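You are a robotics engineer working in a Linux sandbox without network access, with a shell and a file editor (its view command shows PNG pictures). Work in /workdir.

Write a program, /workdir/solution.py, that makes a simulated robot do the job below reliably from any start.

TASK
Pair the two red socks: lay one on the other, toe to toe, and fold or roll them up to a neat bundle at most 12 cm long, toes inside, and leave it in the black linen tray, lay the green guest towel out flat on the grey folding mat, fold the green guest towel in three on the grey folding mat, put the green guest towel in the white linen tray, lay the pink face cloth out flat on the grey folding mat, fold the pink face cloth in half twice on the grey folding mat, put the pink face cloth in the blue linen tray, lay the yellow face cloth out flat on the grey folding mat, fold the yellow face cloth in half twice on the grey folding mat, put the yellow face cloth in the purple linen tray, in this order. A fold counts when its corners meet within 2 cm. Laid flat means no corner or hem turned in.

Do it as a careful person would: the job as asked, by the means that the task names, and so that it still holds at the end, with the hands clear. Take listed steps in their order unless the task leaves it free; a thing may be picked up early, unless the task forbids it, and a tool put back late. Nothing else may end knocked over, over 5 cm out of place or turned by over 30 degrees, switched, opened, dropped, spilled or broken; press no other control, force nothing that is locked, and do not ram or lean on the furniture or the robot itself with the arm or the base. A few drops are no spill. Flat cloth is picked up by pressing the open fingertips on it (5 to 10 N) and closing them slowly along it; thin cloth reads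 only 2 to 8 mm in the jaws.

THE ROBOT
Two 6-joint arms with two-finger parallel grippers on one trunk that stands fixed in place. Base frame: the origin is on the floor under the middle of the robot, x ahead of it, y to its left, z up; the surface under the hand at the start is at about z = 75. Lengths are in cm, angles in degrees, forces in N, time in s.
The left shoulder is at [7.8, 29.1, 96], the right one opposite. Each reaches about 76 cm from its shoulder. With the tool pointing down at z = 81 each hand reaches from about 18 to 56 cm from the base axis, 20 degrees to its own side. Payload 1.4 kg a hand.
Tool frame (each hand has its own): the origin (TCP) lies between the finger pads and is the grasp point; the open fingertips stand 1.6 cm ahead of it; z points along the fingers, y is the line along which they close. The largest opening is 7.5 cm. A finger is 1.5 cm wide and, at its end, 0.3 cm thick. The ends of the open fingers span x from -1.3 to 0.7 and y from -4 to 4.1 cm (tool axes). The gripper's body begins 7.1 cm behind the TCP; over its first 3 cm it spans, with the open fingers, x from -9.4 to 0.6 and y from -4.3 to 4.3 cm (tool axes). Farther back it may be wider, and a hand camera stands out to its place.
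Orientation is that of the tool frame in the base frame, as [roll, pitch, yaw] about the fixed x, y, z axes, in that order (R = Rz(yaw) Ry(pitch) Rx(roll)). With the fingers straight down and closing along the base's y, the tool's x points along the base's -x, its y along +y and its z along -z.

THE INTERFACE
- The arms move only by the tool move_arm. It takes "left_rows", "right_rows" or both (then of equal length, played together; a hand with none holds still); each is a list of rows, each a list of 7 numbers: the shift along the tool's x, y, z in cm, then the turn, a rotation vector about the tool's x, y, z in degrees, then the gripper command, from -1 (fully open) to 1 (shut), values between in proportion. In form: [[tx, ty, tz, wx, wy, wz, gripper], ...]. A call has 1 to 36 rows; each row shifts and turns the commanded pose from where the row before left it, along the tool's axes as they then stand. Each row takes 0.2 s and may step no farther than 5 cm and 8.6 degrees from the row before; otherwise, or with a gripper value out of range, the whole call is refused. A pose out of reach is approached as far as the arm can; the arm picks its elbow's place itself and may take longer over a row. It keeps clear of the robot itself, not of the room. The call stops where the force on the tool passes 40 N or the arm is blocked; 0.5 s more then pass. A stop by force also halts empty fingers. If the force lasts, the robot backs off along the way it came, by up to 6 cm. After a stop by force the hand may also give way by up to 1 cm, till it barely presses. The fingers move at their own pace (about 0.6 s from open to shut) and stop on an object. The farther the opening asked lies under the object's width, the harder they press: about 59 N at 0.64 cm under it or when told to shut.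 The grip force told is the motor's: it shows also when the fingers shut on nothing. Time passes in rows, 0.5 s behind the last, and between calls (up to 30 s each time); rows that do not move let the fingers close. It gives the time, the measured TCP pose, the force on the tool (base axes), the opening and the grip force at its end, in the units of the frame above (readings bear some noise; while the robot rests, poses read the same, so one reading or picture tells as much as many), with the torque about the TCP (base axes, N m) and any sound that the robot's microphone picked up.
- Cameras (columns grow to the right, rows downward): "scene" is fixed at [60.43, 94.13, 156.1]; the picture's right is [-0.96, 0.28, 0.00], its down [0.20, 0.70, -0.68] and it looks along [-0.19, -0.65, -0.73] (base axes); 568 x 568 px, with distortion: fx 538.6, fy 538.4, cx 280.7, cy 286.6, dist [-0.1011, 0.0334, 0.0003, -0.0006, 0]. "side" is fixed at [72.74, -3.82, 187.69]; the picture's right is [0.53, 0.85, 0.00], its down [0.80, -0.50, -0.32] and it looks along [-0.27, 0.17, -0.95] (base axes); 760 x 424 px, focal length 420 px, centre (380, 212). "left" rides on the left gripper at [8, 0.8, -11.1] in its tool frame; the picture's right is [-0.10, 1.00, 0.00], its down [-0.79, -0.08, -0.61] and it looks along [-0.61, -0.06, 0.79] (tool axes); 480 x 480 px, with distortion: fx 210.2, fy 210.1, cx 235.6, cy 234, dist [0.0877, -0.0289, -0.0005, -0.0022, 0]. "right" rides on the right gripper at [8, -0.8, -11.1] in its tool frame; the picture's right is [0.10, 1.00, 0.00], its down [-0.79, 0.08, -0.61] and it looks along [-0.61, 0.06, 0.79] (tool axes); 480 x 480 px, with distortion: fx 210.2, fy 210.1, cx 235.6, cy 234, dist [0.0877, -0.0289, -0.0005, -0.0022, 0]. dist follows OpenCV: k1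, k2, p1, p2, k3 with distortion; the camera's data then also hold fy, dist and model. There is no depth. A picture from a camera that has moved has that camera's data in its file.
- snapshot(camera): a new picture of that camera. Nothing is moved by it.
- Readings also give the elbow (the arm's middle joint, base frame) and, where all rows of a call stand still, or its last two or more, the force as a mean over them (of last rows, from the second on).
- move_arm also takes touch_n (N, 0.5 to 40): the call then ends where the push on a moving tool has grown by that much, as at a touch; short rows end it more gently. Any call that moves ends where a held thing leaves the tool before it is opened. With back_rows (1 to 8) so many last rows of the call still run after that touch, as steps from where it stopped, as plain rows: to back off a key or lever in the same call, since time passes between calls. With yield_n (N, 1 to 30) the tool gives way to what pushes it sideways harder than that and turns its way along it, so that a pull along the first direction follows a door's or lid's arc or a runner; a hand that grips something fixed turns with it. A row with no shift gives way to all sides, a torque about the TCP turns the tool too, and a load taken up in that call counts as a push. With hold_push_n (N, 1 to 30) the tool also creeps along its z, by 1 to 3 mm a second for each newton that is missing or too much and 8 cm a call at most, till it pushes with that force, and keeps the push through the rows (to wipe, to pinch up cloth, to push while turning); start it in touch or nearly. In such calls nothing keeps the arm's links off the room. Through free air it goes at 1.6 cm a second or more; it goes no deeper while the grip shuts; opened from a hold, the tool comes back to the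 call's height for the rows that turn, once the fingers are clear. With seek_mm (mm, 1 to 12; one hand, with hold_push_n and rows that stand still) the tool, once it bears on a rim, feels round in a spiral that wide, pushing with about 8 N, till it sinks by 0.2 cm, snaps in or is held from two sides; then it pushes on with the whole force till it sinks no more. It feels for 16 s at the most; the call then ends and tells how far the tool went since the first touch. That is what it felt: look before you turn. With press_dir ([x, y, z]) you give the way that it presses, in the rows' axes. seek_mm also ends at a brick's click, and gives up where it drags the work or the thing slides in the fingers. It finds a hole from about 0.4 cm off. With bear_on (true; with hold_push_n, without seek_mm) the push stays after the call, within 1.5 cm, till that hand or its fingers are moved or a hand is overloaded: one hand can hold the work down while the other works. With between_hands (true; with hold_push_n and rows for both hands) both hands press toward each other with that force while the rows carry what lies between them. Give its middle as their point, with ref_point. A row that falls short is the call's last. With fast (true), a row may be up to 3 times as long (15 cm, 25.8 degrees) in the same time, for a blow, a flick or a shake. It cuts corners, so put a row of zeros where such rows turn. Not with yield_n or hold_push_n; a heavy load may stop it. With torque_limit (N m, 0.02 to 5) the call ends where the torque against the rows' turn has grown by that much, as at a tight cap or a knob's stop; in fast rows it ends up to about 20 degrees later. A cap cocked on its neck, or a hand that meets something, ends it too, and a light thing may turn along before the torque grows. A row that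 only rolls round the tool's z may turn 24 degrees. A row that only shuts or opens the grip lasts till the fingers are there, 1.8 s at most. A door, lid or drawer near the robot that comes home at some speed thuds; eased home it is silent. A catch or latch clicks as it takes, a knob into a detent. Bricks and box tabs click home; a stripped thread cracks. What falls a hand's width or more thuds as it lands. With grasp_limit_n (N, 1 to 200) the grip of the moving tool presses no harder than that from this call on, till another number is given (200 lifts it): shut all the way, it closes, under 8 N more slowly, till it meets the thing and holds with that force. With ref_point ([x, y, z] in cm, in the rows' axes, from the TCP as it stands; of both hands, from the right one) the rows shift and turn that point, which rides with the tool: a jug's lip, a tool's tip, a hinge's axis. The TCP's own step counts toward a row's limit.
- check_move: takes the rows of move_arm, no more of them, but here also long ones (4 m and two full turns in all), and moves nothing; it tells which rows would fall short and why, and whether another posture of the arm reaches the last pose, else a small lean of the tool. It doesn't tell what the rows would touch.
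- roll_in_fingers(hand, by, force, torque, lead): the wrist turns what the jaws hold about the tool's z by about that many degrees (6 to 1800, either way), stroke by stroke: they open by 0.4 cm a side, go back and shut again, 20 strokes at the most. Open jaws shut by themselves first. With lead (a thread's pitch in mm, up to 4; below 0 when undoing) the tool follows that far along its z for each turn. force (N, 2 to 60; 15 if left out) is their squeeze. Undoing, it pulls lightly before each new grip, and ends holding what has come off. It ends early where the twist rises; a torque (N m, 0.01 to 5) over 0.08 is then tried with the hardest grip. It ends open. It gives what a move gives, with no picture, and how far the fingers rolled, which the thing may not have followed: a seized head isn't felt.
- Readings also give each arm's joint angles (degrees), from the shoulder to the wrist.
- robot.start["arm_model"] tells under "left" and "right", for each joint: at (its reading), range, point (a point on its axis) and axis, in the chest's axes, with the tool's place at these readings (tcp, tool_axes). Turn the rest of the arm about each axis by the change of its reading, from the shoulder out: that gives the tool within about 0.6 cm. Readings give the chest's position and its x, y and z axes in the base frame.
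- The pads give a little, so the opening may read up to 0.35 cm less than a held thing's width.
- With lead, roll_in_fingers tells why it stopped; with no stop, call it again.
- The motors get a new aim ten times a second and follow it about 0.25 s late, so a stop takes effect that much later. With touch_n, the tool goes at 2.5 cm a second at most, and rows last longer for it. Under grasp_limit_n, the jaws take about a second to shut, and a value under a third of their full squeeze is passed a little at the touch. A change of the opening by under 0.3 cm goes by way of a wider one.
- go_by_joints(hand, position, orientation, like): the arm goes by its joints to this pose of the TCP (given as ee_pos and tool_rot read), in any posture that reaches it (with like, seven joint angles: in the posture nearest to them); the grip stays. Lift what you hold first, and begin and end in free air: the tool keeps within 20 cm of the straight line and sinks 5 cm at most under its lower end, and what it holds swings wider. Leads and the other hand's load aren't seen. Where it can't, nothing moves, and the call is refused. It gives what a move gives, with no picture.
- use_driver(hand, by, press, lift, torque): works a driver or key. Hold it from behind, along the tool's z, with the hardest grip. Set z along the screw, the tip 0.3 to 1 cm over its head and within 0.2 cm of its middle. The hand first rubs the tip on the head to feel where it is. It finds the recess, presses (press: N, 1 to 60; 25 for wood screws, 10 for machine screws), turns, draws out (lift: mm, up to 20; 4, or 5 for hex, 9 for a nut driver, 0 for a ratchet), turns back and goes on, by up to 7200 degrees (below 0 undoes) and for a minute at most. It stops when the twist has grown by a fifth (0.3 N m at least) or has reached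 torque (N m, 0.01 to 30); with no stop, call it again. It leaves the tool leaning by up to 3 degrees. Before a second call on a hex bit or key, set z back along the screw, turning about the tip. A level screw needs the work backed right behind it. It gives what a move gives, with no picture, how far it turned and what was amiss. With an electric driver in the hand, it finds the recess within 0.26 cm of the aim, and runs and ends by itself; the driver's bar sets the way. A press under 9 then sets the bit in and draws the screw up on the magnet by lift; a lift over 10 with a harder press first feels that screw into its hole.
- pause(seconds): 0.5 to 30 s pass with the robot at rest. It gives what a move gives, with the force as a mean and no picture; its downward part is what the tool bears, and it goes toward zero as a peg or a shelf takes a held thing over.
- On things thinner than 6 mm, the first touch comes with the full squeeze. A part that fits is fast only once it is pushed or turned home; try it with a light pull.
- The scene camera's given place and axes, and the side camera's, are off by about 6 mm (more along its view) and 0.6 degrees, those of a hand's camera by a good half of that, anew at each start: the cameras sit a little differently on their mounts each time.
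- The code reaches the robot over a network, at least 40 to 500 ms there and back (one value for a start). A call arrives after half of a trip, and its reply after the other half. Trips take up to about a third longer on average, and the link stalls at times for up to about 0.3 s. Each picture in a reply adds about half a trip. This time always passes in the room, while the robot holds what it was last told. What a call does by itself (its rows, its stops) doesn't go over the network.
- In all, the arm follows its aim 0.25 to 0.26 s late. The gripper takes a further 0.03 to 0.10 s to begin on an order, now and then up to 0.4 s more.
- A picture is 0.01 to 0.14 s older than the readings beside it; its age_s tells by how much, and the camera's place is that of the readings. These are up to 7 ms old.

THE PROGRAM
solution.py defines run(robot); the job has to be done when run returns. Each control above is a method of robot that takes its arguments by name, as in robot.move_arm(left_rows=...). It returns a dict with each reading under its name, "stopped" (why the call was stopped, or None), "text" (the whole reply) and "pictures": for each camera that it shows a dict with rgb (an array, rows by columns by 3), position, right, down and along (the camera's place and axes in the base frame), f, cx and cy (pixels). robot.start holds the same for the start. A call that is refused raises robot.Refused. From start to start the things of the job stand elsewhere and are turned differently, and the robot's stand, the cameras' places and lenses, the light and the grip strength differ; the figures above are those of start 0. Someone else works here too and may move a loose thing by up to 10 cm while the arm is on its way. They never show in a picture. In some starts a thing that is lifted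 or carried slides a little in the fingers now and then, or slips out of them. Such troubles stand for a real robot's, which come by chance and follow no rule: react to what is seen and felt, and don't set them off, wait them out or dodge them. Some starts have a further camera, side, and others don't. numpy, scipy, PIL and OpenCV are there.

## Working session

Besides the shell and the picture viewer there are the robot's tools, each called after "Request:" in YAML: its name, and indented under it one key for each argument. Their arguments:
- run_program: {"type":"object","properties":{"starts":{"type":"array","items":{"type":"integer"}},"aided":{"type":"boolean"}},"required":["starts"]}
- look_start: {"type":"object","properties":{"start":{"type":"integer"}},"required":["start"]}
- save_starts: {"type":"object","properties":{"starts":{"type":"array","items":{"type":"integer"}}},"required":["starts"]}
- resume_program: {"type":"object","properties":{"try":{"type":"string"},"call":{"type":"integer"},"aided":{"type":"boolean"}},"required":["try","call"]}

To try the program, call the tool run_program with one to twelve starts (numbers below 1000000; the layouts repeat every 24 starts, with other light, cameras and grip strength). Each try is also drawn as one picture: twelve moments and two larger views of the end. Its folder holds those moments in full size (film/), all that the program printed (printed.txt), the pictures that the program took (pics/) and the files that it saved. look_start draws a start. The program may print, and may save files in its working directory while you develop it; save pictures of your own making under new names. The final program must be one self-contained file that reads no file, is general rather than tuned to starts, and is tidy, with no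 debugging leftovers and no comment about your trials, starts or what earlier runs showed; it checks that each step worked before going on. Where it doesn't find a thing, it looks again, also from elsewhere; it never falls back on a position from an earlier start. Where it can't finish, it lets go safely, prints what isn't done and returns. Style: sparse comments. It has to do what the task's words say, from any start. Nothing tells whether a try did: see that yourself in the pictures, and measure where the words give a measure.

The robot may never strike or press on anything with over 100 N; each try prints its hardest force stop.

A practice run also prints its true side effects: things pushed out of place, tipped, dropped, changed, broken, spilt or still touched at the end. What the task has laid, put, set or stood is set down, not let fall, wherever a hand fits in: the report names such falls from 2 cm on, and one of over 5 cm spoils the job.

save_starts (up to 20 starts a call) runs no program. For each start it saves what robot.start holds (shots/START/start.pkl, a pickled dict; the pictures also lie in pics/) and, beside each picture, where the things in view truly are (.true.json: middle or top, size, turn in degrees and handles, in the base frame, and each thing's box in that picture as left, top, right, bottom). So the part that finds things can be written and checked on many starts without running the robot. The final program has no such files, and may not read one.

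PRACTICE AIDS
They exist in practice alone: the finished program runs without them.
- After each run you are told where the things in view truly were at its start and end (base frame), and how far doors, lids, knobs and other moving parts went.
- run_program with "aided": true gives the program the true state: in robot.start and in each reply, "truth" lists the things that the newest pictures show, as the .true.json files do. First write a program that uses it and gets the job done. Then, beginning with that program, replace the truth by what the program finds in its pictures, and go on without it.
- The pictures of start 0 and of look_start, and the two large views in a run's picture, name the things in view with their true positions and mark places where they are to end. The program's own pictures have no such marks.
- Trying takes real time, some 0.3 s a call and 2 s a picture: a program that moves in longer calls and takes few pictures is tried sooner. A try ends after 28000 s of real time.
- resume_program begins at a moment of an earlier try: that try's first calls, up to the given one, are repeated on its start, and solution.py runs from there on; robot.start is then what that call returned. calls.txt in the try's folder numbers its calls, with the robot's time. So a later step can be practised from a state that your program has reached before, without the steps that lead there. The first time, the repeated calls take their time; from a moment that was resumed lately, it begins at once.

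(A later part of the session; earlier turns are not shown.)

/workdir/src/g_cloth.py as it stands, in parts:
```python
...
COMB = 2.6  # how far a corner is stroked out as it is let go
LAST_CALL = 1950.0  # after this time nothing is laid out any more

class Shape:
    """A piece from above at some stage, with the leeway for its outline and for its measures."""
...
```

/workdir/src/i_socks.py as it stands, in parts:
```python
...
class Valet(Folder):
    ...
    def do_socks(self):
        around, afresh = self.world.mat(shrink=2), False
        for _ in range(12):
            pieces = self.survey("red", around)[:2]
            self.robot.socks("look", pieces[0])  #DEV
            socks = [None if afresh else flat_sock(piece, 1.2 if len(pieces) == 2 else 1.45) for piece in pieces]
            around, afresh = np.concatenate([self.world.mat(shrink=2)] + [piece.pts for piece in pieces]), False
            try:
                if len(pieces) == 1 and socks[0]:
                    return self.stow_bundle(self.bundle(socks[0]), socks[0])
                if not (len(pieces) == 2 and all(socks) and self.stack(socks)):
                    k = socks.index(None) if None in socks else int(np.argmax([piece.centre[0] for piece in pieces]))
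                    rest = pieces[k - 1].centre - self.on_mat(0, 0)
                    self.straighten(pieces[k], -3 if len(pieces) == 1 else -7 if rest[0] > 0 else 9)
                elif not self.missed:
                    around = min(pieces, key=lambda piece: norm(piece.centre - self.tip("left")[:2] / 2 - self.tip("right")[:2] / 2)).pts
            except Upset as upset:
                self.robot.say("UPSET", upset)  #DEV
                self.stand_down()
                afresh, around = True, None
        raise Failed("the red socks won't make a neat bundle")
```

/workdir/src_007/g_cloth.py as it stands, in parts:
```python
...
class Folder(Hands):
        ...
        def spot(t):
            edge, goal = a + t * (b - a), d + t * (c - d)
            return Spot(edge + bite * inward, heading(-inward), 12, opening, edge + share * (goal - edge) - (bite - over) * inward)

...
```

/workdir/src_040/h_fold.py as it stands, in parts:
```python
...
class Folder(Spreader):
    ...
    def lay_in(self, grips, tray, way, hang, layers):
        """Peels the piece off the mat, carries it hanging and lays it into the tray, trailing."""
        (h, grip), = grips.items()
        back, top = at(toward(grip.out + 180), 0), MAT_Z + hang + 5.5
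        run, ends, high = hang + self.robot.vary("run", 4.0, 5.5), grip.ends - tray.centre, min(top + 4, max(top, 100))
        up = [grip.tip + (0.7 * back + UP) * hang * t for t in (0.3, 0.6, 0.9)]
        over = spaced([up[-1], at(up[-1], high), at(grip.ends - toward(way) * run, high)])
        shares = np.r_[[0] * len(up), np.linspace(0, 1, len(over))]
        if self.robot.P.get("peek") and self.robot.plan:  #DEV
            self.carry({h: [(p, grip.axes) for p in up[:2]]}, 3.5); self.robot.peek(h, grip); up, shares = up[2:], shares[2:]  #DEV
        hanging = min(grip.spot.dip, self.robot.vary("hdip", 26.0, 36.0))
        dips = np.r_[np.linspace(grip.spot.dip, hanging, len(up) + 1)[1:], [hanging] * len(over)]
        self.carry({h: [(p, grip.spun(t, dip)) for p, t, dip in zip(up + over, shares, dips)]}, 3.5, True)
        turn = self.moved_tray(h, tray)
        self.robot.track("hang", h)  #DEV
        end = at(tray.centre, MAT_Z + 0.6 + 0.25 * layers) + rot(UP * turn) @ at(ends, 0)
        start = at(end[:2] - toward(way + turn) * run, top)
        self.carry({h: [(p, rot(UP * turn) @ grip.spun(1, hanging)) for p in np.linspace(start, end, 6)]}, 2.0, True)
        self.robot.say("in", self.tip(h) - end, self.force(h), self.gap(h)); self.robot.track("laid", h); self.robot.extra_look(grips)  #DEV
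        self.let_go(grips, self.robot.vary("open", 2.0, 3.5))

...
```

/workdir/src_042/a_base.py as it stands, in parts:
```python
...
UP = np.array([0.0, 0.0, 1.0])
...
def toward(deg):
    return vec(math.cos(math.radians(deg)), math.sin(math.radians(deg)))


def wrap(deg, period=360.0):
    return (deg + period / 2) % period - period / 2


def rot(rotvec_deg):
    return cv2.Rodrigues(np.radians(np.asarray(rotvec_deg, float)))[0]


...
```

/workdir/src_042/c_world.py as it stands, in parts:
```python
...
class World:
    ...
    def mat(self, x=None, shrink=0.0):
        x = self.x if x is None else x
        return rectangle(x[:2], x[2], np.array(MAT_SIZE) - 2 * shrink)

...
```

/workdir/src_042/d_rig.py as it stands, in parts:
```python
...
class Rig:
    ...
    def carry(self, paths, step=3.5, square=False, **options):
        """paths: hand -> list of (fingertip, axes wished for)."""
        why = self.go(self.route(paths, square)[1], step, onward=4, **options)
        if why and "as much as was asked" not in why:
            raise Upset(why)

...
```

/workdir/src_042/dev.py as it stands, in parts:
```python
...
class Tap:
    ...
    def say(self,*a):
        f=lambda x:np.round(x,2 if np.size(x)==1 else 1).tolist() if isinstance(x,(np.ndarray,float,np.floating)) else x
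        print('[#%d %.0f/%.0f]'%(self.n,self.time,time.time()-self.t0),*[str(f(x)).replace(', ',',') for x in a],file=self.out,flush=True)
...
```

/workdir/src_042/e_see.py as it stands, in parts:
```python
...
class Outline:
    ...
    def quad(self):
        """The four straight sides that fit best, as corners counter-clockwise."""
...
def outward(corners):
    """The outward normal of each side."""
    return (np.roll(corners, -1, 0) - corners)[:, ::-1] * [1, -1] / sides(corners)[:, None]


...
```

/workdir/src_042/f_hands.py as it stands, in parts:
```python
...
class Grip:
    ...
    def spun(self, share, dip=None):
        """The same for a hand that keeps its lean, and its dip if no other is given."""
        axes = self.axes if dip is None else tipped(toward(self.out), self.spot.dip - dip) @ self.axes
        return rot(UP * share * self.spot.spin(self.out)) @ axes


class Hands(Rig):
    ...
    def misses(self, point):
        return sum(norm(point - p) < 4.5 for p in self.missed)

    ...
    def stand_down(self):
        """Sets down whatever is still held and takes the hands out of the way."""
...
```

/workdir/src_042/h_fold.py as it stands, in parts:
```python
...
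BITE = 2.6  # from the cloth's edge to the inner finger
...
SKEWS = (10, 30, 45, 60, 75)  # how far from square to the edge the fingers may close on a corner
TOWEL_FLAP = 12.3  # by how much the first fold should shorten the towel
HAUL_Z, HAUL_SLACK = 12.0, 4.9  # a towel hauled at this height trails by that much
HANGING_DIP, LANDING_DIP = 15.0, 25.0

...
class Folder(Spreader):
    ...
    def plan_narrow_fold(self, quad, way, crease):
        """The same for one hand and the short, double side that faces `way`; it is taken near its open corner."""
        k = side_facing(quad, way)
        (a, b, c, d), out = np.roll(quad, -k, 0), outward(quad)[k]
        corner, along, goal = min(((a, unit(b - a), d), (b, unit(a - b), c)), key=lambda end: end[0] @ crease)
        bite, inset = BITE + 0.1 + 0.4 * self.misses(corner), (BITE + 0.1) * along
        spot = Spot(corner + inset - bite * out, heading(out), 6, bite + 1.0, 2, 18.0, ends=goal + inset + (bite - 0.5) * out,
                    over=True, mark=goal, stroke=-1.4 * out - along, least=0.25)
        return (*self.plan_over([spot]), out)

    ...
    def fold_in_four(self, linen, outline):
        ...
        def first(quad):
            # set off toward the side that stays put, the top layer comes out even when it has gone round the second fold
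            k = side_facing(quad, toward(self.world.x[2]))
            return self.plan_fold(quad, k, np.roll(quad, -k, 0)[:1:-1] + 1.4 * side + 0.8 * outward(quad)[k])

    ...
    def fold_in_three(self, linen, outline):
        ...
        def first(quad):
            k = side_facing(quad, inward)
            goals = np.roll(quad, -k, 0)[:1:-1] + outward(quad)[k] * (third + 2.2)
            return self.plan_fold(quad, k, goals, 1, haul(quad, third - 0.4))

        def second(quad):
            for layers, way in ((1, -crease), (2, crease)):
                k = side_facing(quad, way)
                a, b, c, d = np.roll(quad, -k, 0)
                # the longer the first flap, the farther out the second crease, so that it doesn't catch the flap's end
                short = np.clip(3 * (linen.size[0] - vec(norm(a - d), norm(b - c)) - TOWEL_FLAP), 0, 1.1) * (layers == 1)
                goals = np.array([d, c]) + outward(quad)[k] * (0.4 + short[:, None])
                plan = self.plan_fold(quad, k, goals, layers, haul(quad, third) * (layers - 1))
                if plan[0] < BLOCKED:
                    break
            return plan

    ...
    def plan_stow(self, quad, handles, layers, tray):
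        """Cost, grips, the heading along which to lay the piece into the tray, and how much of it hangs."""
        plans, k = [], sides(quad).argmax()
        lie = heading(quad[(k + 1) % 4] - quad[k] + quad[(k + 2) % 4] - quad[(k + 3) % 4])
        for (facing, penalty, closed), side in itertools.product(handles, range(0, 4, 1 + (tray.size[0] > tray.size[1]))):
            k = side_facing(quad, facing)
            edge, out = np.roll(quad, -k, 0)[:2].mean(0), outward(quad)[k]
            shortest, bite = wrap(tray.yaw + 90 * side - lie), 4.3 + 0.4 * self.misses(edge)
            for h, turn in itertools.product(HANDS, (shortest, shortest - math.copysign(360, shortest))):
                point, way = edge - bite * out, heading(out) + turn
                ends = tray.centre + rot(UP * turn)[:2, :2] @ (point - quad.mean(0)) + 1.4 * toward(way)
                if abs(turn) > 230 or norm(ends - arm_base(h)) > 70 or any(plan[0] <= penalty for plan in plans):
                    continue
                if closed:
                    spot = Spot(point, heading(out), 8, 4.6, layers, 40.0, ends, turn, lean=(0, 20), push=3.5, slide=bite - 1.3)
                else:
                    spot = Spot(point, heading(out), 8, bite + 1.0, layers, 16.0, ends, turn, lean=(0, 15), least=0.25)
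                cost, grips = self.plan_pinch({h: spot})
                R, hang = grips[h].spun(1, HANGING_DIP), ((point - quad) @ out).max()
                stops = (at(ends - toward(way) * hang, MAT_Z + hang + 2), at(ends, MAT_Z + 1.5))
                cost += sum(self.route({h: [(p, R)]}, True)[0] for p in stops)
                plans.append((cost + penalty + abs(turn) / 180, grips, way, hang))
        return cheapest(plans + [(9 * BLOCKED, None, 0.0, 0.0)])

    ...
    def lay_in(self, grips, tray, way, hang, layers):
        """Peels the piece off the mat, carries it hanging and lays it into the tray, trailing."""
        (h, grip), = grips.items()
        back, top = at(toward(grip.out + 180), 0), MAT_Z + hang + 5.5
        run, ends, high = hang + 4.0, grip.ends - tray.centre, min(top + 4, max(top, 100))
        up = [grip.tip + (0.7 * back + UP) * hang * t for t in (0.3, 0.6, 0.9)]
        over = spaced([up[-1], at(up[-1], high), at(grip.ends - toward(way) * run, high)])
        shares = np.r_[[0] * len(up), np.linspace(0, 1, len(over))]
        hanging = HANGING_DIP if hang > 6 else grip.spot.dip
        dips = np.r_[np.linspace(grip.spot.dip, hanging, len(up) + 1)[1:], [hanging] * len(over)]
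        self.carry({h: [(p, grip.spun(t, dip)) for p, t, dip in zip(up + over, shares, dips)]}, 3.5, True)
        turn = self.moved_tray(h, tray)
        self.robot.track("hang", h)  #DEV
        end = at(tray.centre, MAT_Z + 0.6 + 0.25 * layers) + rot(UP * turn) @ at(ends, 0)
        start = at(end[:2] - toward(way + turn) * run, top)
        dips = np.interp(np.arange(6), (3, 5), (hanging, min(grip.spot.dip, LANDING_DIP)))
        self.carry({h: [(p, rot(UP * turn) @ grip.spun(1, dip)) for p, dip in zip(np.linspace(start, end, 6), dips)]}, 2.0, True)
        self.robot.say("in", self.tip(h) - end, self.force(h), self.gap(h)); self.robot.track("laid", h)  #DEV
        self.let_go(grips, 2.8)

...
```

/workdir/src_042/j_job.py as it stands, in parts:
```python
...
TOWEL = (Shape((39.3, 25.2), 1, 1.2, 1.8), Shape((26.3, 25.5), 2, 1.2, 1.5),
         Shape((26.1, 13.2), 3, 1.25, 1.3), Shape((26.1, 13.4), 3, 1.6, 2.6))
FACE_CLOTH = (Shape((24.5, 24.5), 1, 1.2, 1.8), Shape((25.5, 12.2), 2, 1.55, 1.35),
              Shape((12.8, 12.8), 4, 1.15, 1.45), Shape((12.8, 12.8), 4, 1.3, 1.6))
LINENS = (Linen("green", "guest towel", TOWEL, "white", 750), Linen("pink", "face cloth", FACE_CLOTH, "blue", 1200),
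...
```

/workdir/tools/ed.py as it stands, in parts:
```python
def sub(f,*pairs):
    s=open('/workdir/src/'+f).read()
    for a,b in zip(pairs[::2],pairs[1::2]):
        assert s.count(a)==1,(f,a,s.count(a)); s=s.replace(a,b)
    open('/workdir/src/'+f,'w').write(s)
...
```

```bash
cd /workdir; export OMP_NUM_THREADS=1; timeout 100 python3 /tmp/lb2.py | cut -c1-130; cat src/d_rig.py
```

```text
192 #499 d0.9 tcp[ 26. -12.  79.] rot[-154.    2.  174.] pt[-4. -5.  1.]
193 #300 d1.4 tcp[23. -9. 79.] rot[-158.    1.  176.] pt[-5. -2.  1.]
    #301 d6.0 tcp[23. -6. 84.] rot[-158.    1.  176.] pt[-4.  0.  6.]
    #302 d22.5 tcp[ 21. -12. 102.] rot[176.   7. 176.] pt[-16. -11.  18.]
    #389 d1.6 tcp[23. -8. 78.] rot[-158.    1.  178.] pt[-5. -1.  1.]
    #449 d3.0 tcp[ 44. -12.  79.] rot[-166.    3.  176.] pt[ 6. -6.  2.]
    #461 d3.4 tcp[ 42. -13.  78.] rot[ 179.    4. -139.] pt[ 4. -9.  0.]
    #462 d3.5 tcp[ 42. -14.  78.] rot[-180.    4. -139.] pt[ 4. -9. -0.]
    #527 d3.5 tcp[ 44. -12.  79.] rot[-173.    2.  174.] pt[ 6. -6.  3.]
    #539 d2.4 tcp[ 41. -12.  78.] rot[ 179.    4. -130.] pt[ 2. -8.  0.]
    #540 d2.6 tcp[ 41. -13.  78.] rot[-180.    4. -130.] pt[ 2. -8. -0.]
194 #214 d0.2 tcp[ 26. -12.  79.] rot[-154.   -4.  175.] pt[-3. -6. -0.]
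    #336 d1.9 tcp[ 27. -13.  78.] rot[-161.    2.  174.] pt[-3. -7.  1.]
    #434 d1.9 tcp[ 26. -12.  79.] rot[-162.    2.  174.] pt[-3. -6.  2.]
    #494 d2.6 tcp[ 45. -12.  79.] rot[-154.    3.  178.] pt[-2. -6.  3.]
196 #596 d0.4 tcp[ 26. -12.  78.] rot[-156.   -1. -173.] pt[-3. -4.  0.]
197 #507 d2.8 tcp[ 26. -12.  79.] rot[-168.    0.  178.] pt[-4. -7.  3.]
201 #202 d1.1 tcp[ 26. -14.  79.] rot[-152.   -2.  177.] pt[-3. -7.  0.]
    #354 d2.4 tcp[ 44. -14.  79.] rot[-152.   -3. -180.] pt[ 6. -6.  1.]
    #532 d3.5 tcp[ 44. -14.  79.] rot[-160.   -4.  175.] pt[ 7. -7.  2.]
204 #463 d1.3 tcp[ 26. -13.  79.] rot[-160.   -0. -180.] pt[-2. -6.  1.]
    #526 d2.0 tcp[ 40. -17.  79.] rot[-154.   -2.  -90.] pt[-4. -8.  0.]
206 #294 d1.8 tcp[24. -8. 80.] rot[-152.    2. -175.] pt[-5.  0.  1.]
    #558 d2.1 tcp[ 43. -12.  79.] rot[-162.    2. -175.] pt[ 4. -5.  2.]
209 
211 #489 d2.8 tcp[ 24. -13.  80.] rot[-168.   -3.  178.] pt[-3. -7.  3.]
213 
214 
# ---------------------------------------------------------------- motion

CRUISE_Z = 85.0
BLOCKED = 10.0  # plans that cost this much can't be carried out

# tilts (about x and y) and spins (about z) by which a carrying hand may depart from the axes wished for
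OFFSETS = np.array(sorted(((x, y, spin) for x in range(-72, 73, 8) for y in range(-72, 73, 8) if math.hypot(x, y) < 73
                           for spin in (0, 15, -15, 30, -30, 50, -50, 75, -75)), key=norm), float)
OFFSET_TURNS = (Rotation.from_rotvec(OFFSETS * [1, 1, 0], degrees=True)
                * Rotation.from_rotvec(OFFSETS * [0, 0, 1], degrees=True)).as_matrix()


def between(a, b, t):
    return a[0] + t * (b[0] - a[0]), a[1] @ rot(t * rotvec(a[1].T @ b[1]))


def other(hand):
    return HANDS[1 - HANDS.index(hand)]


def jaws(opening):
    return 1 - 2 * min(opening, 7.5) / 7.5


def tip_pose(tip, R):
    return tip - TIP * R[..., 2], R


def parked(hand):
    yaw = 55 * SIDE[hand]
    return at(arm_base(hand) + 22 * toward(yaw), 97), tool_frame(yaw)


class Rig:
    """Moves the hands and takes pictures, all in true poses."""

    def __init__(self, robot):
        self.robot, self.now, self.world = robot, robot.start, World()
        self.command = {h: self.reading(h) for h in HANDS}
        self.grip = {h: jaws(self.gap(h)) for h in HANDS}

    def reading(self, hand):
        R = Rotation.from_euler("xyz", self.now[hand + "_tool_rot"], degrees=True).as_matrix()
        return np.array(self.now[hand + "_ee_pos"], float), R

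    def pose(self, hand):
        return self.world.true_pose(hand, self.reading(hand))

    def tip(self, hand):
        p, R = self.pose(hand)
        return p + TIP * R[:, 2]

    def aim(self, hand):
        return self.world.true_pose(hand, self.command[hand])

    def gap(self, hand):
        return self.now[hand + "_finger_gap"]

    def force(self, hand):
        return np.array(self.now.get(hand + "_mean force", self.now[hand + "_contact_force"]), float)

    def mask_arms(self, view):
        for h in HANDS:
            p, R = self.reading(h)
            if h == view.name:
                view.free[310:, 60:440] = 0
                for s in (-1, 1):
                    y = self.gap(h) / 2
                    finger = [(1.3, y - 0.5, 1.9), (1.3, y + 0.9, 1.9), (1.0, y + 2.9, -5.5), (1.0, y - 0.5, -7),
                              (-5, y - 0.6, -7), (-1.5, y - 0.6, 1.6)]
                    uv = view.project(p + (np.array(finger) * [1, s, 1]) @ R.T)
                    cv2.fillConvexPoly(view.free, cv2.convexHull(uv[uv[:, 0] > -1e3].astype(np.int32)), 0.0)
                continue
            pts = forward(h, inverse(h, *self.pose(h)))[2]
            for uv, depth, r in zip(view.project(pts), (pts - view.pos) @ view.R[:, 2], OUTER_RADII + 0.7):
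                if depth > r and uv[0] > -1e3:
                    cv2.circle(view.free, (int(uv[0]), int(uv[1])), int(view.K[0, 0] * r / depth) + 2, 0.0, -1)
        return view

    def view_of(self, name, pic, **options):
        view = self.mask_arms(View(name, pic))
        return self.world.place(view, self.reading(name) if name in HANDS else None, **options)

    def look(self, name, **options):
        return self.view_of(name, self.robot.snapshot(camera=name)["pictures"][name], **options)

    # planning

    def room(self, hand, p, R):
        """For many poses: the room left to joint limits, robot and table, and the arm's balls."""
        q = self.world.read_joints(hand, p, R)
        pts = forward(hand, q)[2]
        slack = np.minimum(q - LIMITS[:, 0], LIMITS[:, 1] - q).min(1)
        height = (p[:, 2:] + R[:, 2] @ HAND_BALLS[:, :3].T - HAND_BALLS[:, 5]).min(1)
        return np.min([slack / 4, body_gap(hand, pts) - 1.2, height], 0), pts

    def choose(self, wishes, rise=0.0):
        """wishes: hand -> (fingertip, axes to choose from, their costs). Returns the cost and each hand's choice."""
        ranked = []
        for h, (tip, Rs, cost) in wishes.items():
            room, pts = self.room(h, *tip_pose(tip, Rs))
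            if rise:
                room = np.minimum(room, self.room(h, *tip_pose(tip + rise * UP, Rs))[0])
            cost = cost + (room < 0) * (BLOCKED - 5 * room) + 0.3 * np.clip(1.5 - room, 0, 1.5)
            order = np.argsort(cost)[:120]
            ranked.append((order, cost[order], pts[order]))
        if len(ranked) == 1:
            return ranked[0][1][0], {h: ranked[0][0][0] for h in wishes}
        (ia, ca, a), (ib, cb, b) = ranked
        if arm_gaps(a[:1], b[:1]) > 3.5:
            return ca[0] + cb[0], dict(zip(wishes, (ia[0], ib[0])))
        gap = arm_gaps(a, b)
        total = ca[:, None] + cb + 0.6 * np.maximum(3.5 - gap, 0) + (gap < 1.2) * BLOCKED
        i, j = np.unravel_index(total.argmin(), total.shape)
        return total[i, j], dict(zip(wishes, (ia[i], ib[j])))

    def route(self, paths, square=False):
        """paths: hand -> list of (fingertip, axes wished for). Returns the worst cost and poses within reach.
        With `square` the hand rather not turns in a way that would make flat cloth hang askew."""
        poses, last, worst = {h: [] for h in paths}, {}, 0.0
        for stops in zip(*paths.values()):
            for count in (60, len(OFFSETS)):
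                offsets, wishes = OFFSETS[:count], {}
                for h, (tip, R) in zip(paths, stops):
                    cost = ((offsets / [40, 40, 45]) ** 2 + ((offsets - last.get(h, offsets)) / 40) ** 2).sum(1)
                    cost += square * ((offsets[:, :2] @ R[:2, 1]) ** 2 + offsets[:, 2] ** 2) / 12 ** 2
                    wishes[h] = (tip, OFFSET_TURNS[:count] @ R, cost)
                cost, chosen = self.choose(wishes)
                if cost < 0.5:
                    break
            worst = max(worst, cost)
            for h, i in chosen.items():
                last[h] = 0.7 * OFFSETS[i]
                poses[h].append(tip_pose(wishes[h][0], wishes[h][1][i]))
        return worst, poses

    def swing(self, starts, goals):
        """Poses along the joints' straight way, kept high in between, and the least room on it."""
        t, poses, pts, room = np.linspace(0, 1, 13)[:, None], {}, [], 9.0
        for h in HANDS:
            a, b = starts[h], goals.get(h, starts[h])
            q = (1 - t) * inverse(h, *a) + t * inverse(h, *b)
            q[1:-1] = np.clip(q[1:-1], *LIMITS.T)
            p, R, _ = forward(h, q)
            ramps = [end[0][2] + 1.5 * np.linalg.norm(p[:, :2] - end[0][:2], axis=1) for end in (a, b)]
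            p[:, 2] = np.maximum(p[:, 2], np.minimum(np.minimum(*ramps), CRUISE_Z + TIP))
            left, balls = self.room(h, p, R)
            pts.append(balls)
            if h in goals:
                poses[h], room = list(zip(p, R))[1:], min(room, left[1:-1].min() - min(left[0], left[-1], 0) + 0.4)
        gap = np.diag(arm_gaps(*pts))
        needed = np.minimum(np.minimum(gap[0] + 4 * t[:, 0], gap[-1] + 4 - 4 * t[:, 0]), 4.3)
        return poses, min(room, (gap - needed)[1:-1].min() + 0.5)

    # moving

    def play(self, tracks, onward=0, **options):
        """tracks: hand -> list of (position, axes, grip), one a row. Returns why it ended early, or None.
        Up to `onward` times it goes on past a row that falls short or the loss of what a hand held."""
        count, first = max(len(t) for t in tracks.values()), 0
        while first < count:
            rows = {}
            for h, track in tracks.items():
                p, R = self.command[h]
                rows[h + "_rows"] = []
                for i in range(first, min(first + 36, count)):
                    *pose, g = track[min(i, len(track) - 1)]
                    p2, R2, _ = forward(h, self.world.read_joints(h, *pose))
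                    shift, turn = R.T @ (p2 - p), rotvec(R.T @ R2)
                    share = 1 / max(1.0, norm(shift) / 4.95, norm(turn) / 8.5)
                    shift, turn = shift * share * (norm(shift) > 0.02), turn * share * (norm(turn) > 0.05)
                    rows[h + "_rows"].append([float(v) for v in (*shift, *turn, g)])
                    p, R = p + R @ shift, R @ rot(turn)
                self.command[h], self.grip[h] = (p, R), g
            self.now = self.robot.move_arm(**rows, **options)
            why = self.now["stopped"] or next((s for s in self.now["text"].split("\n") if "out of reach" in s), None)
            if not why:
                first += 36
                continue
            for h in tracks:
                self.command[h] = self.reading(h)
            row = re.search(r"row (\d+)", why)
            if not (onward and row and ("out of reach" in why or "left the tool" in why)):
                return why
            first, onward = first + max(1, int(row.group(1))), onward - 1
        return None

    def go(self, poses, step, grip=None, ease=False, **options):
        """Straight through each hand's list of poses, at `step` cm a row at most; the hands pass theirs together."""
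        ways = {h: [self.aim(h)] + p for h, p in poses.items()}
        legs = np.max([[max(norm(b[0] - a[0]) / step, norm(rotvec(a[1].T @ b[1])) / 7.8,
                            np.abs(wrap(inverse(h, *b) - inverse(h, *a)))[:3].max() / 8, 1e-3)
                        for a, b in zip(way, way[1:])] for h, way in ways.items()], 0)
        clock = np.r_[0, np.cumsum(legs)]
        marks = np.linspace(0, clock[-1], math.ceil(clock[-1]) + 1)[1:]
        if ease:
            marks = np.r_[marks[:-1], clock[-1] - marks[0] * vec(0.35, 0, 0)]
        stops = np.interp(marks, clock, np.arange(len(clock)) * (1 - 1e-9))
        return self.play({h: [(*between(way[int(s)], way[int(s) + 1], s % 1), self.grip[h] if grip is None else grip)
                              for s in stops] for h, way in ways.items()}, **options)

    def carry(self, paths, step=3.5, square=False, **options):
        """paths: hand -> list of (fingertip, axes wished for)."""
        why = self.go(self.route(paths, square)[1], step, onward=4, **options)
        if why and "as much as was asked" not in why:
            raise Upset(why)

    def plan_travel(self, goals):
        """The least room on the best way to the goals, and its legs; the hands move together or in turn."""
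        here, aside = {h: self.aim(h) for h in HANDS}, {h: parked(h) for h in HANDS}
        goals = {**aside, **goals}
        plans = [[goals]] + [[{h: goals[h]}, goals] for h in HANDS] + [[{h: aside[h]}, goals] for h in HANDS]
        best = (-1e9, None)
        for plan in plans + [[aside, goals]] + [[{h: aside[h]}, aside, {h: goals[h]}, goals] for h in HANDS]:
            state, legs = dict(here), []
            for leg in plan:
                leg = {h: g for h, g in leg.items() if norm(g[0] - state[h][0]) + norm(g[1] - state[h][1]) > 0.05
                       and not (g is aside[h] and norm(g[0] - state[h][0]) < 3)}
                if leg:
                    legs.append(self.swing(state, leg))
                    state.update(leg)
            room = min((leg[1] for leg in legs), default=0.0)
            if room > best[0]:
                best = (room, [leg[0] for leg in legs])
            if room >= 0:
                break
        return best

    def part_arms(self):
        """Steps each hand away from the other arm. False if they are well apart already."""
        steps = np.array(list(itertools.product((0, -6, 6), (0, -6, 6), (0, 6))))
        for turn, h in enumerate(HANDS * 2):
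            (p, R), (q, S) = self.aim(h), self.aim(other(h))
            room, pts = self.room(h, p + steps, np.array([R] * len(steps)))
            gaps = arm_gaps(pts, self.room(other(h), q[None], S[None])[1])[:, 0]
            if gaps[0] > 10:
                return turn > 0
            self.robot.say("part", h, gaps[0])  #DEV
            self.go({h: [(p + steps[(gaps + 5 * np.minimum(room, 0)).argmax()], R)]}, 3.0)
        return True

    def travel(self, goals):
        """Takes empty hands to their goals; a hand without one stands aside. Returns why they didn't get there, or None."""
        for attempt in range(4):
            room, legs = self.plan_travel(goals)
            if room < -0.5 and attempt < 2 and self.part_arms():
                continue
            why = next(filter(None, (self.go(poses, 4.4, OPEN, ease=True, onward=3) for poses in legs)), None)
            if not (why and "other arm" in why and self.part_arms()):
                break
        return why
```

```bash
cd /workdir; cat > /tmp/e1.py <<'EOF'
exec(open('/workdir/tools/ed.py').read())
sub('h_fold.py',
 'TOWEL_FLAP = 12.3', 'TOWEL_FLAP = 12.55',
 'HANGING_DIP, LANDING_DIP = 15.0, 25.0', 'HANGING_DIP = 15.0',
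 'bite, inset = BITE + 0.1 + 0.4 * self.misses(corner)', 'bite, inset = BITE + 0.75 + 0.4 * self.misses(corner)',
 '[:1:-1] + 1.4 * side', '[:1:-1] + 1.3 * side',
 '(third + 2.2)', '(third + 1.3)',
 'outward(quad)[k] * (0.4 + short[:, None])', 'outward(quad)[k] * short[:, None]',
 '(point - quad.mean(0)) + 1.4 * toward(way)', '(point - quad.mean(0)) + 1.1 * toward(way)',
 '''            shortest, bite = wrap(tray.yaw + 90 * side - lie), 4.3 + 0.4 * self.misses(edge)
''', '''            shortest, misses = wrap(tray.yaw + 90 * side - lie), self.misses(edge - 1.5 * out)
            bite, penalty = 4.3 + 0.4 * misses, penalty + 3 * misses
''',
 '''        dips = np.interp(np.arange(6), (3, 5), (hanging, min(grip.spot.dip, LANDING_DIP)))
        self.carry({h: [(p, rot(UP * turn) @ grip.spun(1, dip)) for p, dip in zip(np.linspace(start, end, 6), dips)]}, 2.0, True)
''', '''        self.carry({h: [(p, rot(UP * turn) @ grip.spun(1, hanging)) for p in np.linspace(start, end, 6)]}, 2.0, True)
''',
 'except Upset as upset:\n                self.robot.say("UPSET", upset)  #DEV\n', 'except Upset:\n')
sub('j_job.py', 'Shape((26.1, 13.4), 3, 1.6, 2.6)', 'Shape((26.1, 13.4), 3, 2.0, 2.6)', 'Shape((12.8, 12.8), 4, 1.3, 1.6)', 'Shape((12.8, 12.8), 4, 1.6, 2.1)')
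sub('i_socks.py',
 'around, afresh = self.world.mat(shrink=2), False\n        for _ in range(12):', 'around, afresh, upsets = self.world.mat(shrink=2), False, 0\n        for _ in range(12):',
 '''            except Upset as upset:
                self.robot.say("UPSET", upset)  #DEV
                self.stand_down()
                afresh, around = True, None
''', '''            except Upset:
                self.stand_down()
                afresh, around, upsets = True, None, upsets + 1
                if upsets > 4:
                    break
''')
sub('g_cloth.py', 'LAST_CALL = 1950.0', 'LAST_CALL = 2000.0')
EOF
python3 /tmp/e1.py; cat src/a_base.py src/b_view.py src/c_world.py | grep -v '#DEV'
```

```text
import functools
import itertools
import math
import re

import cv2
import numpy as np
from scipy import ndimage, spatial
from scipy.spatial.transform import Rotation

HANDS = ("left", "right")
SIDE = {"left": 1.0, "right": -1.0}
UP = np.array([0.0, 0.0, 1.0])
OPEN, SHUT = -1.0, 1.0


class Failed(Exception):
    """The job can't be finished."""


class Upset(Exception):
    """The piece didn't come out as it should and has to be begun again."""


# ---------------------------------------------------------------- geometry

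def vec(*a):
    return np.array(a, float)


def norm(v):
    return float(np.linalg.norm(v))


def unit(v):
    return np.asarray(v, float) / (norm(v) + 1e-12)


def at(xy, z):
    return vec(xy[0], xy[1], z)


def perp(v):
    return vec(-v[1], v[0])


def heading(v):
    return math.degrees(math.atan2(v[1], v[0]))


def toward(deg):
    return vec(math.cos(math.radians(deg)), math.sin(math.radians(deg)))


def wrap(deg, period=360.0):
    return (deg + period / 2) % period - period / 2


def rot(rotvec_deg):
    return cv2.Rodrigues(np.radians(np.asarray(rotvec_deg, float)))[0]


def rotvec(R):
    return np.degrees(Rotation.from_matrix(R).as_rotvec())


def tool_frame(yaw, lean=0.0):
    """Fingers down, camera looking along `yaw`; `lean` swings the fingers that way."""
    angles = np.stack(np.broadcast_arrays(yaw, -np.asarray(lean)), -1)
    return Rotation.from_euler("ZY", angles, degrees=True).as_matrix() * [-1, 1, -1]


def tipped(way, deg):
    """The turn that swings fingers that point down by `deg` toward the level direction `way`."""
    return Rotation.from_rotvec(raised(np.asarray(way)[..., ::-1] * [deg, -deg], 0.0), degrees=True).as_matrix()


def raised(pts, z):
    pts = np.asarray(pts, float)
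    return np.concatenate([pts[..., :2], np.full(pts.shape[:-1] + (1,), z)], -1)


def rectangle(centre, yaw, size):
    u, v = toward(yaw) * size[0] / 2, toward(yaw + 90) * size[1] / 2
    return np.array([u + v, v - u, -u - v, u - v]) + centre


# ---------------------------------------------------------------- arm

SHOULDER_Z, UPPER, FORE, WRIST, FINGER, CRANK, TIP = 96.0, 26.4, (24.5, 6.0), 7.4, 16.63, 4.4, 1.6
LIMITS = np.array([[-145, 170], [-85, 115], [31, 172], [-85, 85], [5, 175], [-114, 114]], float)
PLATE = vec(15.4, 41.5, 85.5)  # how far the robot's base plate reaches in x, y and z

# the hand as balls in tool axes: place, radius toward the robot's body, radius toward the other arm, lowest height
HAND_BALLS = np.array([(x, s * y, *rest) for x, y, *rest in (
    (0, 2.5, 0.5, 2.7, 1.7, 70), (-1, 3.5, -4, 4.0, 2.0, 77.3),
    (-1.8, 3.5, -8.6, 3.3, 1.7, 79.5), (-7, 3.5, -8.6, 4.7, 1.7, 79.5)) for s in (1, -1)]
    + [(-4.4, 0, -13, 4.2, 3.5, 81), (3, 0, -12, 2.4, 2.0, 79.5), (8, 0, -11.5, 2.9, 2.2, 79.7)])
LINK_RADII = (5.0, 4.8, 5.9, 3.8, 4.0, 5.0, 7.2, 5.2, 5.8, 4.8)
OUTER_RADII, RADII = np.r_[HAND_BALLS[:, 3], LINK_RADII], np.r_[HAND_BALLS[:, 4], LINK_RADII]


def arm_base(hand):
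    return vec(6.0, 30.0 * SIDE[hand])


def forward(hand, q):
    """TCP, tool axes and the centres of the arm's balls, for one set of joint angles or many."""
    s, j = SIDE[hand], np.radians(q).T[..., None]
    az, lift, pitch = -s * j[0], j[1] + j[2] - math.pi / 2, j[1] + j[2] + j[3] - math.pi / 2
    out = np.concatenate([np.cos(az), np.sin(az), 0 * az], -1)
    shoulder = at(arm_base(hand), SHOULDER_Z) + 2 * out
    elbow = shoulder + UPPER * (np.sin(j[1]) * out + np.cos(j[1]) * UP)
    wrist = elbow + np.cos(lift) * (FORE[0] * out + FORE[1] * UP) + np.sin(lift) * (FORE[1] * out - FORE[0] * UP)
    centre = wrist + WRIST * (np.cos(pitch) * out - np.sin(pitch) * UP)
    R = (Rotation.from_euler("ZYZ", np.concatenate([az, pitch, s * (j[4] - math.pi / 2)], -1))
         * Rotation.from_euler("XY", np.concatenate([-s * j[5], 0 * az + math.pi / 2], -1))).as_matrix()
    p = centre + R @ vec(CRANK, 0, FINGER)
    links = ([centre, centre + 4.5 * (np.sin(pitch) * out + np.cos(pitch) * UP)]
             + [wrist + t * (elbow - wrist) for t in (0, 0.25, 0.5, 0.75, 1)]
             + [shoulder + t * (elbow - shoulder) for t in (0.75, 0.25, 0.5)])
    return p, R, np.concatenate([p[..., None, :] + HAND_BALLS[:, :3] @ R.swapaxes(-1, -2), np.stack(links, -2)], -2)


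def inverse(hand, p, R):
    """Joint angles with the elbow up, for one pose or many; beyond the arm's length the elbow overstretches."""
    s, fore = SIDE[hand], math.hypot(*FORE)
    (yx, yy, yz), (zx, zy, zz) = R[..., 1].T, R[..., 2].T
    cx, cy, cz = (p - FINGER * R[..., 2] - CRANK * R[..., 0] - at(arm_base(hand), SHOULDER_Z)).T
    az = np.arctan2(cy, cx)
    ca, sa = np.cos(az), np.sin(az)
    pitch, swing = np.arctan2(-zz, zx * ca + zy * sa), np.arcsin(0.999999 * (zy * ca - zx * sa))
    cp, sp = np.cos(pitch), np.sin(pitch)
    r, h = np.hypot(cx, cy) - 2.0 - WRIST * cp, cz + WRIST * sp
    far = np.hypot(r, h)
    d = np.minimum(np.maximum(far, 2.0), UPPER + fore - 1e-3)
    q2 = np.arctan2(r, h) - np.arccos((UPPER ** 2 + d * d - fore ** 2) / (2 * UPPER * d))
    q3 = np.arccos((d * d - UPPER ** 2 - fore ** 2) / (2 * UPPER * fore)) + math.atan2(FORE[1], FORE[0])
    out = yx * ca + yy * sa
    roll = np.arctan2(out * sp + yz * cp, (yy * ca - yx * sa) * np.cos(swing) - (out * cp - yz * sp) * np.sin(swing))
    return np.degrees([-s * az, q2, q3 - 0.1 * (far - d), pitch - q2 - q3 + math.pi / 2,
                       math.pi / 2 + s * swing, -s * roll]).T


def body_gap(hand, pts):
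    """Room left between the hand and the robot's plate, its mast or the upper arm."""
    own = pts[:, :len(HAND_BALLS)]
    over = np.abs(own) - PLATE
    gaps = [np.linalg.norm(np.maximum(over, 0), axis=-1) + np.minimum(over.max(-1), 0),
            np.linalg.norm(own[..., :2], axis=-1) - 5.0,
            np.linalg.norm(own - pts[:, -1:], axis=-1) - 4.5,
            np.linalg.norm(own - at(arm_base(hand), SHOULDER_Z - 2), axis=-1) - 6.0]
    return (np.min(gaps, 0) - HAND_BALLS[:, 3]).min(1)


def arm_gaps(a, b):
    """Room between the arms, for every pose of one with every pose of the other."""
    d = spatial.distance.cdist(a.reshape(-1, 3), b.reshape(-1, 3)).reshape(len(a), len(RADII), len(b), len(RADII))
    return ((d - RADII[:, None, None]).min(1) - RADII).min(-1)
# ---------------------------------------------------------------- pictures

TABLE_Z, MAT_Z, RIM_Z = 75.0, 75.3, 78.0
MAT_SIZE = (34.0, 43.0)

# log(R/G), log(B/G) against the grey of the mat
TINTS = {"grey": (0.0, 0.0), "wood": (0.17, -0.30), "red": (0.85, -0.10), "green": (-0.36, -0.30),
         "pink": (0.43, 0.05), "yellow": (0.17, -0.76), "blue": (-0.28, 0.27), "purple": (0.21, 0.43)}
TINT_NAMES = list(TINTS)
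TINT_TABLE = np.array(list(TINTS.values()), np.float32)
CLOTH_COLOURS = ("red", "green", "pink", "yellow")
# how well a log brightness, taken against the mat's, suits each kind of grey
GREYS = {"black": ((-0.45, -0.1), (1, -1)), "white": ((-1.0, -0.4, 0.0, 0.4), (-1, 0, 0.3, 1)),
         "grey": ((-0.7, -0.4, 0.25, 0.5), (-0.6, 1, 1, -0.6))}

# outlines of the two open fingers about their tips, in the left camera's picture
FINGER_OUTLINES = (((-23.6, 33.6), (-7.6, 10.8), (0, 0), (3.6, 4.8), (5, 17), (4.8, 40)),
                   ((-0.8, 37.6), (-2.8, 7.6), (0, 0), (7.2, 7.6), (17, 23.6), (33, 36)))
FINGERTIPS = np.array([[0.75, -3.92, 1.6], [0.75, 3.92, 1.6]])


def sample(img, uv, outside=0.0):
    uv = np.asarray(uv, np.float32)
    flat = uv if uv.ndim == 3 else uv.reshape(1, -1, 2)
    out = cv2.remap(img, flat, None, cv2.INTER_LINEAR, borderValue=(outside,) * 4)
    return out.reshape(uv.shape[:-1] + img.shape[2:])


def nearest_tint(ch):
    d = ((ch[..., None, :2] - TINT_TABLE) ** 2).sum(-1)
    return d.argmin(-1), np.sqrt(d.min(-1))


class View:
    """A picture with its camera; R's columns are the picture's right, down and along."""

    def __init__(self, name, pic):
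        self.name, self.rgb = name, np.ascontiguousarray(pic["rgb"])
        self.pos = np.array(pic["position"], float)
        u, _, vt = np.linalg.svd(np.array([pic["right"], pic["down"], pic["along"]], float).T)
        self.R = u @ vt
        self.K = np.array([[pic["f"], 0, pic["cx"]], [0, pic.get("fy", pic["f"]), pic["cy"]], [0, 0, 1]], float)
        self.dist = np.array(pic.get("dist", np.zeros(5)), float)
        a = np.log(cv2.GaussianBlur(self.rgb.astype(np.float32), (0, 0), 0.7) + 4)
        self.ch = np.dstack([a[..., 0] - a[..., 1], a[..., 2] - a[..., 1], a[..., 1]])
        self.free = np.ones(self.rgb.shape[:2], np.float32)

    def project(self, pts):
        c = (np.asarray(pts, float) - self.pos) @ self.R
        depth = np.maximum(c[..., 2], 1e-3)
        x, y = c[..., 0] / depth, c[..., 1] / depth
        r2 = x * x + y * y
        k1, k2, p1, p2, k3 = self.dist
        f = 1 + r2 * (k1 + r2 * (k2 + r2 * k3))
        u = self.K[0, 0] * (x * f + 2 * p1 * x * y + p2 * (r2 + 2 * x * x)) + self.K[0, 2]
        v = self.K[1, 1] * (y * f + p1 * (r2 + 2 * y * y) + 2 * p2 * x * y) + self.K[1, 2]
        return np.where((r2 < 2.6)[..., None], np.stack([u, v], -1), -1e4)

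    def ideal(self, uv):
        n = cv2.undistortPoints(np.asarray(uv, float).reshape(-1, 1, 2), self.K, self.dist).reshape(-1, 2)
        return np.c_[n, np.ones(len(n))]

    def on_plane(self, uv, z):
        d = self.ideal(uv) @ self.R.T
        return self.pos + d * ((z - self.pos[2]) / np.minimum(d[:, 2], -1e-3))[:, None]

    def balance(self, cast, places, first=False):
        """Takes colour cast and exposure out, judged by the mat and the wood around it; returns them."""
        uv = self.project(places)
        s = sample(self.ch, uv)[sample(self.free, uv) > 0.99]
        s = s[s[:, 2] > 3.5]
        if first and len(s):
            shifts = np.mgrid[-0.3:0.31:0.03, -0.45:0.46:0.03].reshape(2, -1).T
            shares = [(spatial.distance.cdist(cast[:2] + shifts + tint, s[:, :2]) < 0.06).mean(1) for tint in TINT_TABLE[:2]]
            cast = cast + at(shifts[(np.sqrt(shares).sum(0) - 0.5 * np.linalg.norm(shifts, axis=1)).argmax()], 0)
        for reach in (0.2, 0.12, 0.08):
            kind, off = nearest_tint(s - cast)
            good = (kind < 2) & (off < reach)
            if good.sum() > 30:
                cast = np.median(s[good] - np.c_[TINT_TABLE[kind[good]], 0.15 * kind[good]], 0)
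        self.ch -= cast
        return cast

    def fingertips(self, guesses):
        """Where the open fingers' tips stand in a hand's picture."""
        img, found = np.log(cv2.GaussianBlur(self.rgb.astype(np.float32), (0, 0), 0.7) + 8), []
        outlines = np.array(FINGER_OUTLINES, float)
        if self.name == "right":
            outlines = outlines[::-1, ::-1] * [-1, 1]
        shifts = np.mgrid[-14:14.1:0.5, -12:12.1:0.5].reshape(2, -1).T
        for guess, outline in zip(guesses, outlines):
            score = np.zeros(len(shifts))
            for a, b in zip(outline, outline[1:]):
                out = -perp(unit(b - a)) * 1.8
                pts = guess + shifts[:, None] + np.linspace(a, b, 6)[1:-1]
                step = np.linalg.norm(sample(img, pts + out) - sample(img, pts - out), axis=-1)
                score += np.minimum(step, 0.9).sum(1)
            found.append(guess + shifts[score.argmax()])
        return np.array(found)

    def mat_edges(self, corners, reach):
        """Rows (side, ideal ray) where grey turns to wood within `reach` pixels of the mat's outline."""
        found, steps = [], np.arange(-reach - 6, reach + 7.0)
        for k in range(4):
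            a, b = corners[k], corners[(k + 1) % 4]
            pts, along = np.linspace(a, b, 34)[2:-2], unit(b - a)
            uv = self.project(pts)
            t = self.project(pts + 0.1 * along) - uv
            n = np.c_[-t[:, 1], t[:, 0]] / (np.linalg.norm(t, axis=1)[:, None] + 1e-9)
            n *= np.sign(((self.project(pts - 0.1 * at(perp(along), 0)) - uv) * n).sum(1))[:, None]
            grid = uv[:, None] + steps[None, :, None] * n[:, None]
            s, free = sample(self.ch, grid), sample(self.free, grid) > 0.99
            w, off = (s[..., 0] * 0.17 - s[..., 1] * 0.3) / 0.119, np.abs(s[..., 0] * 0.3 + s[..., 1] * 0.17) / 0.345
            grey = free & (np.abs(w) < 0.4) & (off < 0.08) & (np.abs(s[..., 2] + 0.15) < 0.7)
            wood = free & (w > 0.55) & (w < 1.6) & (off < 0.1) & (s[..., 2] > -1.0)
            hit = (w[:, 6:-6] < 0.5) & (w[:, 7:-5] >= 0.5) & wood[:, 8:-4] & wood[:, 9:-3]
            for j in range(5):
                hit &= grey[:, j:j - 12]
            for i in np.flatnonzero(hit.any(1)):
                j = 6 + min(np.flatnonzero(hit[i]), key=lambda j: abs(steps[j + 6]))
                found.append([k, *(uv[i] + n[i] * (steps[j] + (0.5 - w[i, j]) / (w[i, j + 1] - w[i, j])))])
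        found = np.array(found).reshape(-1, 3)
        return np.c_[found[:, 0], self.ideal(found[:, 1:])] if len(found) else np.zeros((0, 4))
# ---------------------------------------------------------------- calibration

PLAIN_CAST = vec(0.0, 0.0, 4.4)


class World:
    """Running estimate of the mat's place and of how joints and cameras differ from their readings."""

    SLOT = {"left": 3, "right": 18, "scene": 33, "side": 39}

    def __init__(self):
        arm = [1, 1, 1, 3, 2.5, 2.5] + [0.8, 1.2, 0.8] + [0.3] * 3 + [0.35] * 3
        fixed = [0.6] * 3 + [0.5] * 3
        self.x = np.zeros(45)
        self.info = np.diag(1 / np.array([4, 4, 4] + arm * 2 + fixed * 2, float) ** 2)
        self.cast, self.fixed = {}, set()

    def mat(self, x=None, shrink=0.0):
        x = self.x if x is None else x
        return rectangle(x[:2], x[2], np.array(MAT_SIZE) - 2 * shrink)

    def bias(self, hand, q, x=None):
        x = (self.x if x is None else x)[self.SLOT[hand]:]
        j = np.radians(q).T
        a, b, c = j[1], j[1] + j[2] - math.radians(104), j[1] + j[2] + j[3] - math.pi / 2
        load = [0.8 * np.sin(a) + 0.5 * np.cos(b) - 0.6, np.cos(b) + 0.3 * np.cos(c) - 0.9, np.cos(c)]
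        d = np.zeros_like(q) + x[:6]
        d[..., 1:4] += x[6:9] * np.array(load).T
        return d

    def true_pose(self, hand, read, x=None):
        q = inverse(hand, *read)
        return forward(hand, q + self.bias(hand, q, x))[:2]

    def read_joints(self, hand, p, R):
        q = inverse(hand, p, R)
        return q - self.bias(hand, q - self.bias(hand, q))

    def camera(self, name, given, read, x):
        """True place and axes of a camera; x may end in six numbers for this picture's own error."""
        i = self.SLOT[name]
        if name not in HANDS:
            return given[0] + x[i:i + 3], rot(x[i + 3:i + 6]) @ given[1]
        p, R = self.true_pose(name, read, x)
        if len(x) > 45:
            p, R = p + x[45:48], rot(x[48:51]) @ R
        return (p + R @ (read[1].T @ (given[0] - read[0]) + x[i + 9:i + 12]),
                R @ rot(x[i + 12:i + 15]) @ read[1].T @ given[1])

    def place(self, view, read=None, tips=False, own=True):
        """Puts the picture's camera where it truly is, and learns from it."""
        name, given = view.name, (view.pos, view.R)
        view.pos, view.R = self.camera(name, given, read, self.x)
        spread = (np.mgrid[-16:32:1.5, -30:30:1.5].reshape(2, -1).T @ rot([0, 0, self.x[2]])[:2, :2].T) + self.x[:2]
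        first = name not in self.cast
        self.cast[name] = view.balance(self.cast.get(name, self.cast.get("scene", PLAIN_CAST)), raised(spread, MAT_Z), first)
        if name in self.fixed:
            return view
        seen = None
        if tips:
            guess = (FINGERTIPS @ read[1].T + read[0] - given[0]) @ given[1] @ view.R.T + view.pos
            seen = view.ideal(view.fingertips(view.project(guess)))[:, :2]
        own_info = np.diag(1 / np.array([0.25] * 3 + [0.45] * 3) ** 2)
        prior, x0 = np.block([[self.info, np.zeros((45, 6))], [np.zeros((6, 45)), own_info]]), np.r_[self.x, np.zeros(6)]
        i = self.SLOT[name]
        used = [0, 1, 2] + (list(range(i, i + 15)) + list(range(45, 51)) if name in HANDS else list(range(i, i + 6)))
        f, x = view.K[0, 0], x0.copy()

        def misfit(x, edges):
            pos, R = self.camera(name, given, read, x)
            c = raised(self.mat(x), MAT_Z) - pos
            n = (np.cross(c, np.roll(c, -1, 0)) @ R)[edges[:, 0].astype(int)]
            r = f * (n * edges[:, 1:]).sum(1) / np.linalg.norm(n[:, :2], axis=1) / 1.5
            if seen is None:
                return r
            mount = x[i + 9:i + 15]
            c = (FINGERTIPS - read[1].T @ (given[0] - read[0]) - mount[:3]) @ rot(mount[3:]) @ read[1].T @ given[1]
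            return np.r_[r, f * (c[:, :2] / c[:, 2:] - seen).ravel() / 1.2]

        H = prior
        for reach, scales in ((38 if first else 14, (20, 6, 2)), (5, (1, 1))):
            edges = view.mat_edges(raised(self.mat(x), MAT_Z), reach)
            if len(edges) < 8:
                break
            for scale in scales:
                r = misfit(x, edges)
                J = np.zeros((len(r), 51))
                for k in used:
                    J[:, k] = (misfit(x + 1e-3 * np.eye(51)[k], edges) - r) / 1e-3
                w = 1 / (1 + (r / scale) ** 2)
                H = prior + J.T @ (J * w[:, None])
                x = x - np.linalg.solve(H, J.T @ (w * r) + prior @ (x - x0))
            view.pos, view.R = self.camera(name, given, read, x)
        view.edges = np.bincount(edges[:, 0].astype(int), minlength=4)
        self.x = x[:45]
        self.info = H[:45, :45] - H[:45, 45:] @ np.linalg.solve(H[45:, 45:], H[45:, :45])
        view.pos, view.R = self.camera(name, given, read, x if own else self.x)
        if name not in HANDS and (view.edges > 6).sum() >= 3:
            self.fixed.add(name)
        return view

    def find_mat(self, views):
        """First guess at the mat: the grey rectangle that has wood around it."""
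        for view in views:
            view.balance(PLAIN_CAST, raised(np.mgrid[20:70:2, -45:45:2].reshape(2, -1).T, MAT_Z), True)
        patch = Patch(views, "grey", vec(40, 0), 70, MAT_Z, 0.5)
        score, place, yaw = patch.fit_rectangle(MAT_SIZE, range(-20, 21, 2), 0.4)
        self.x[:3] = *place, yaw
        return score
```

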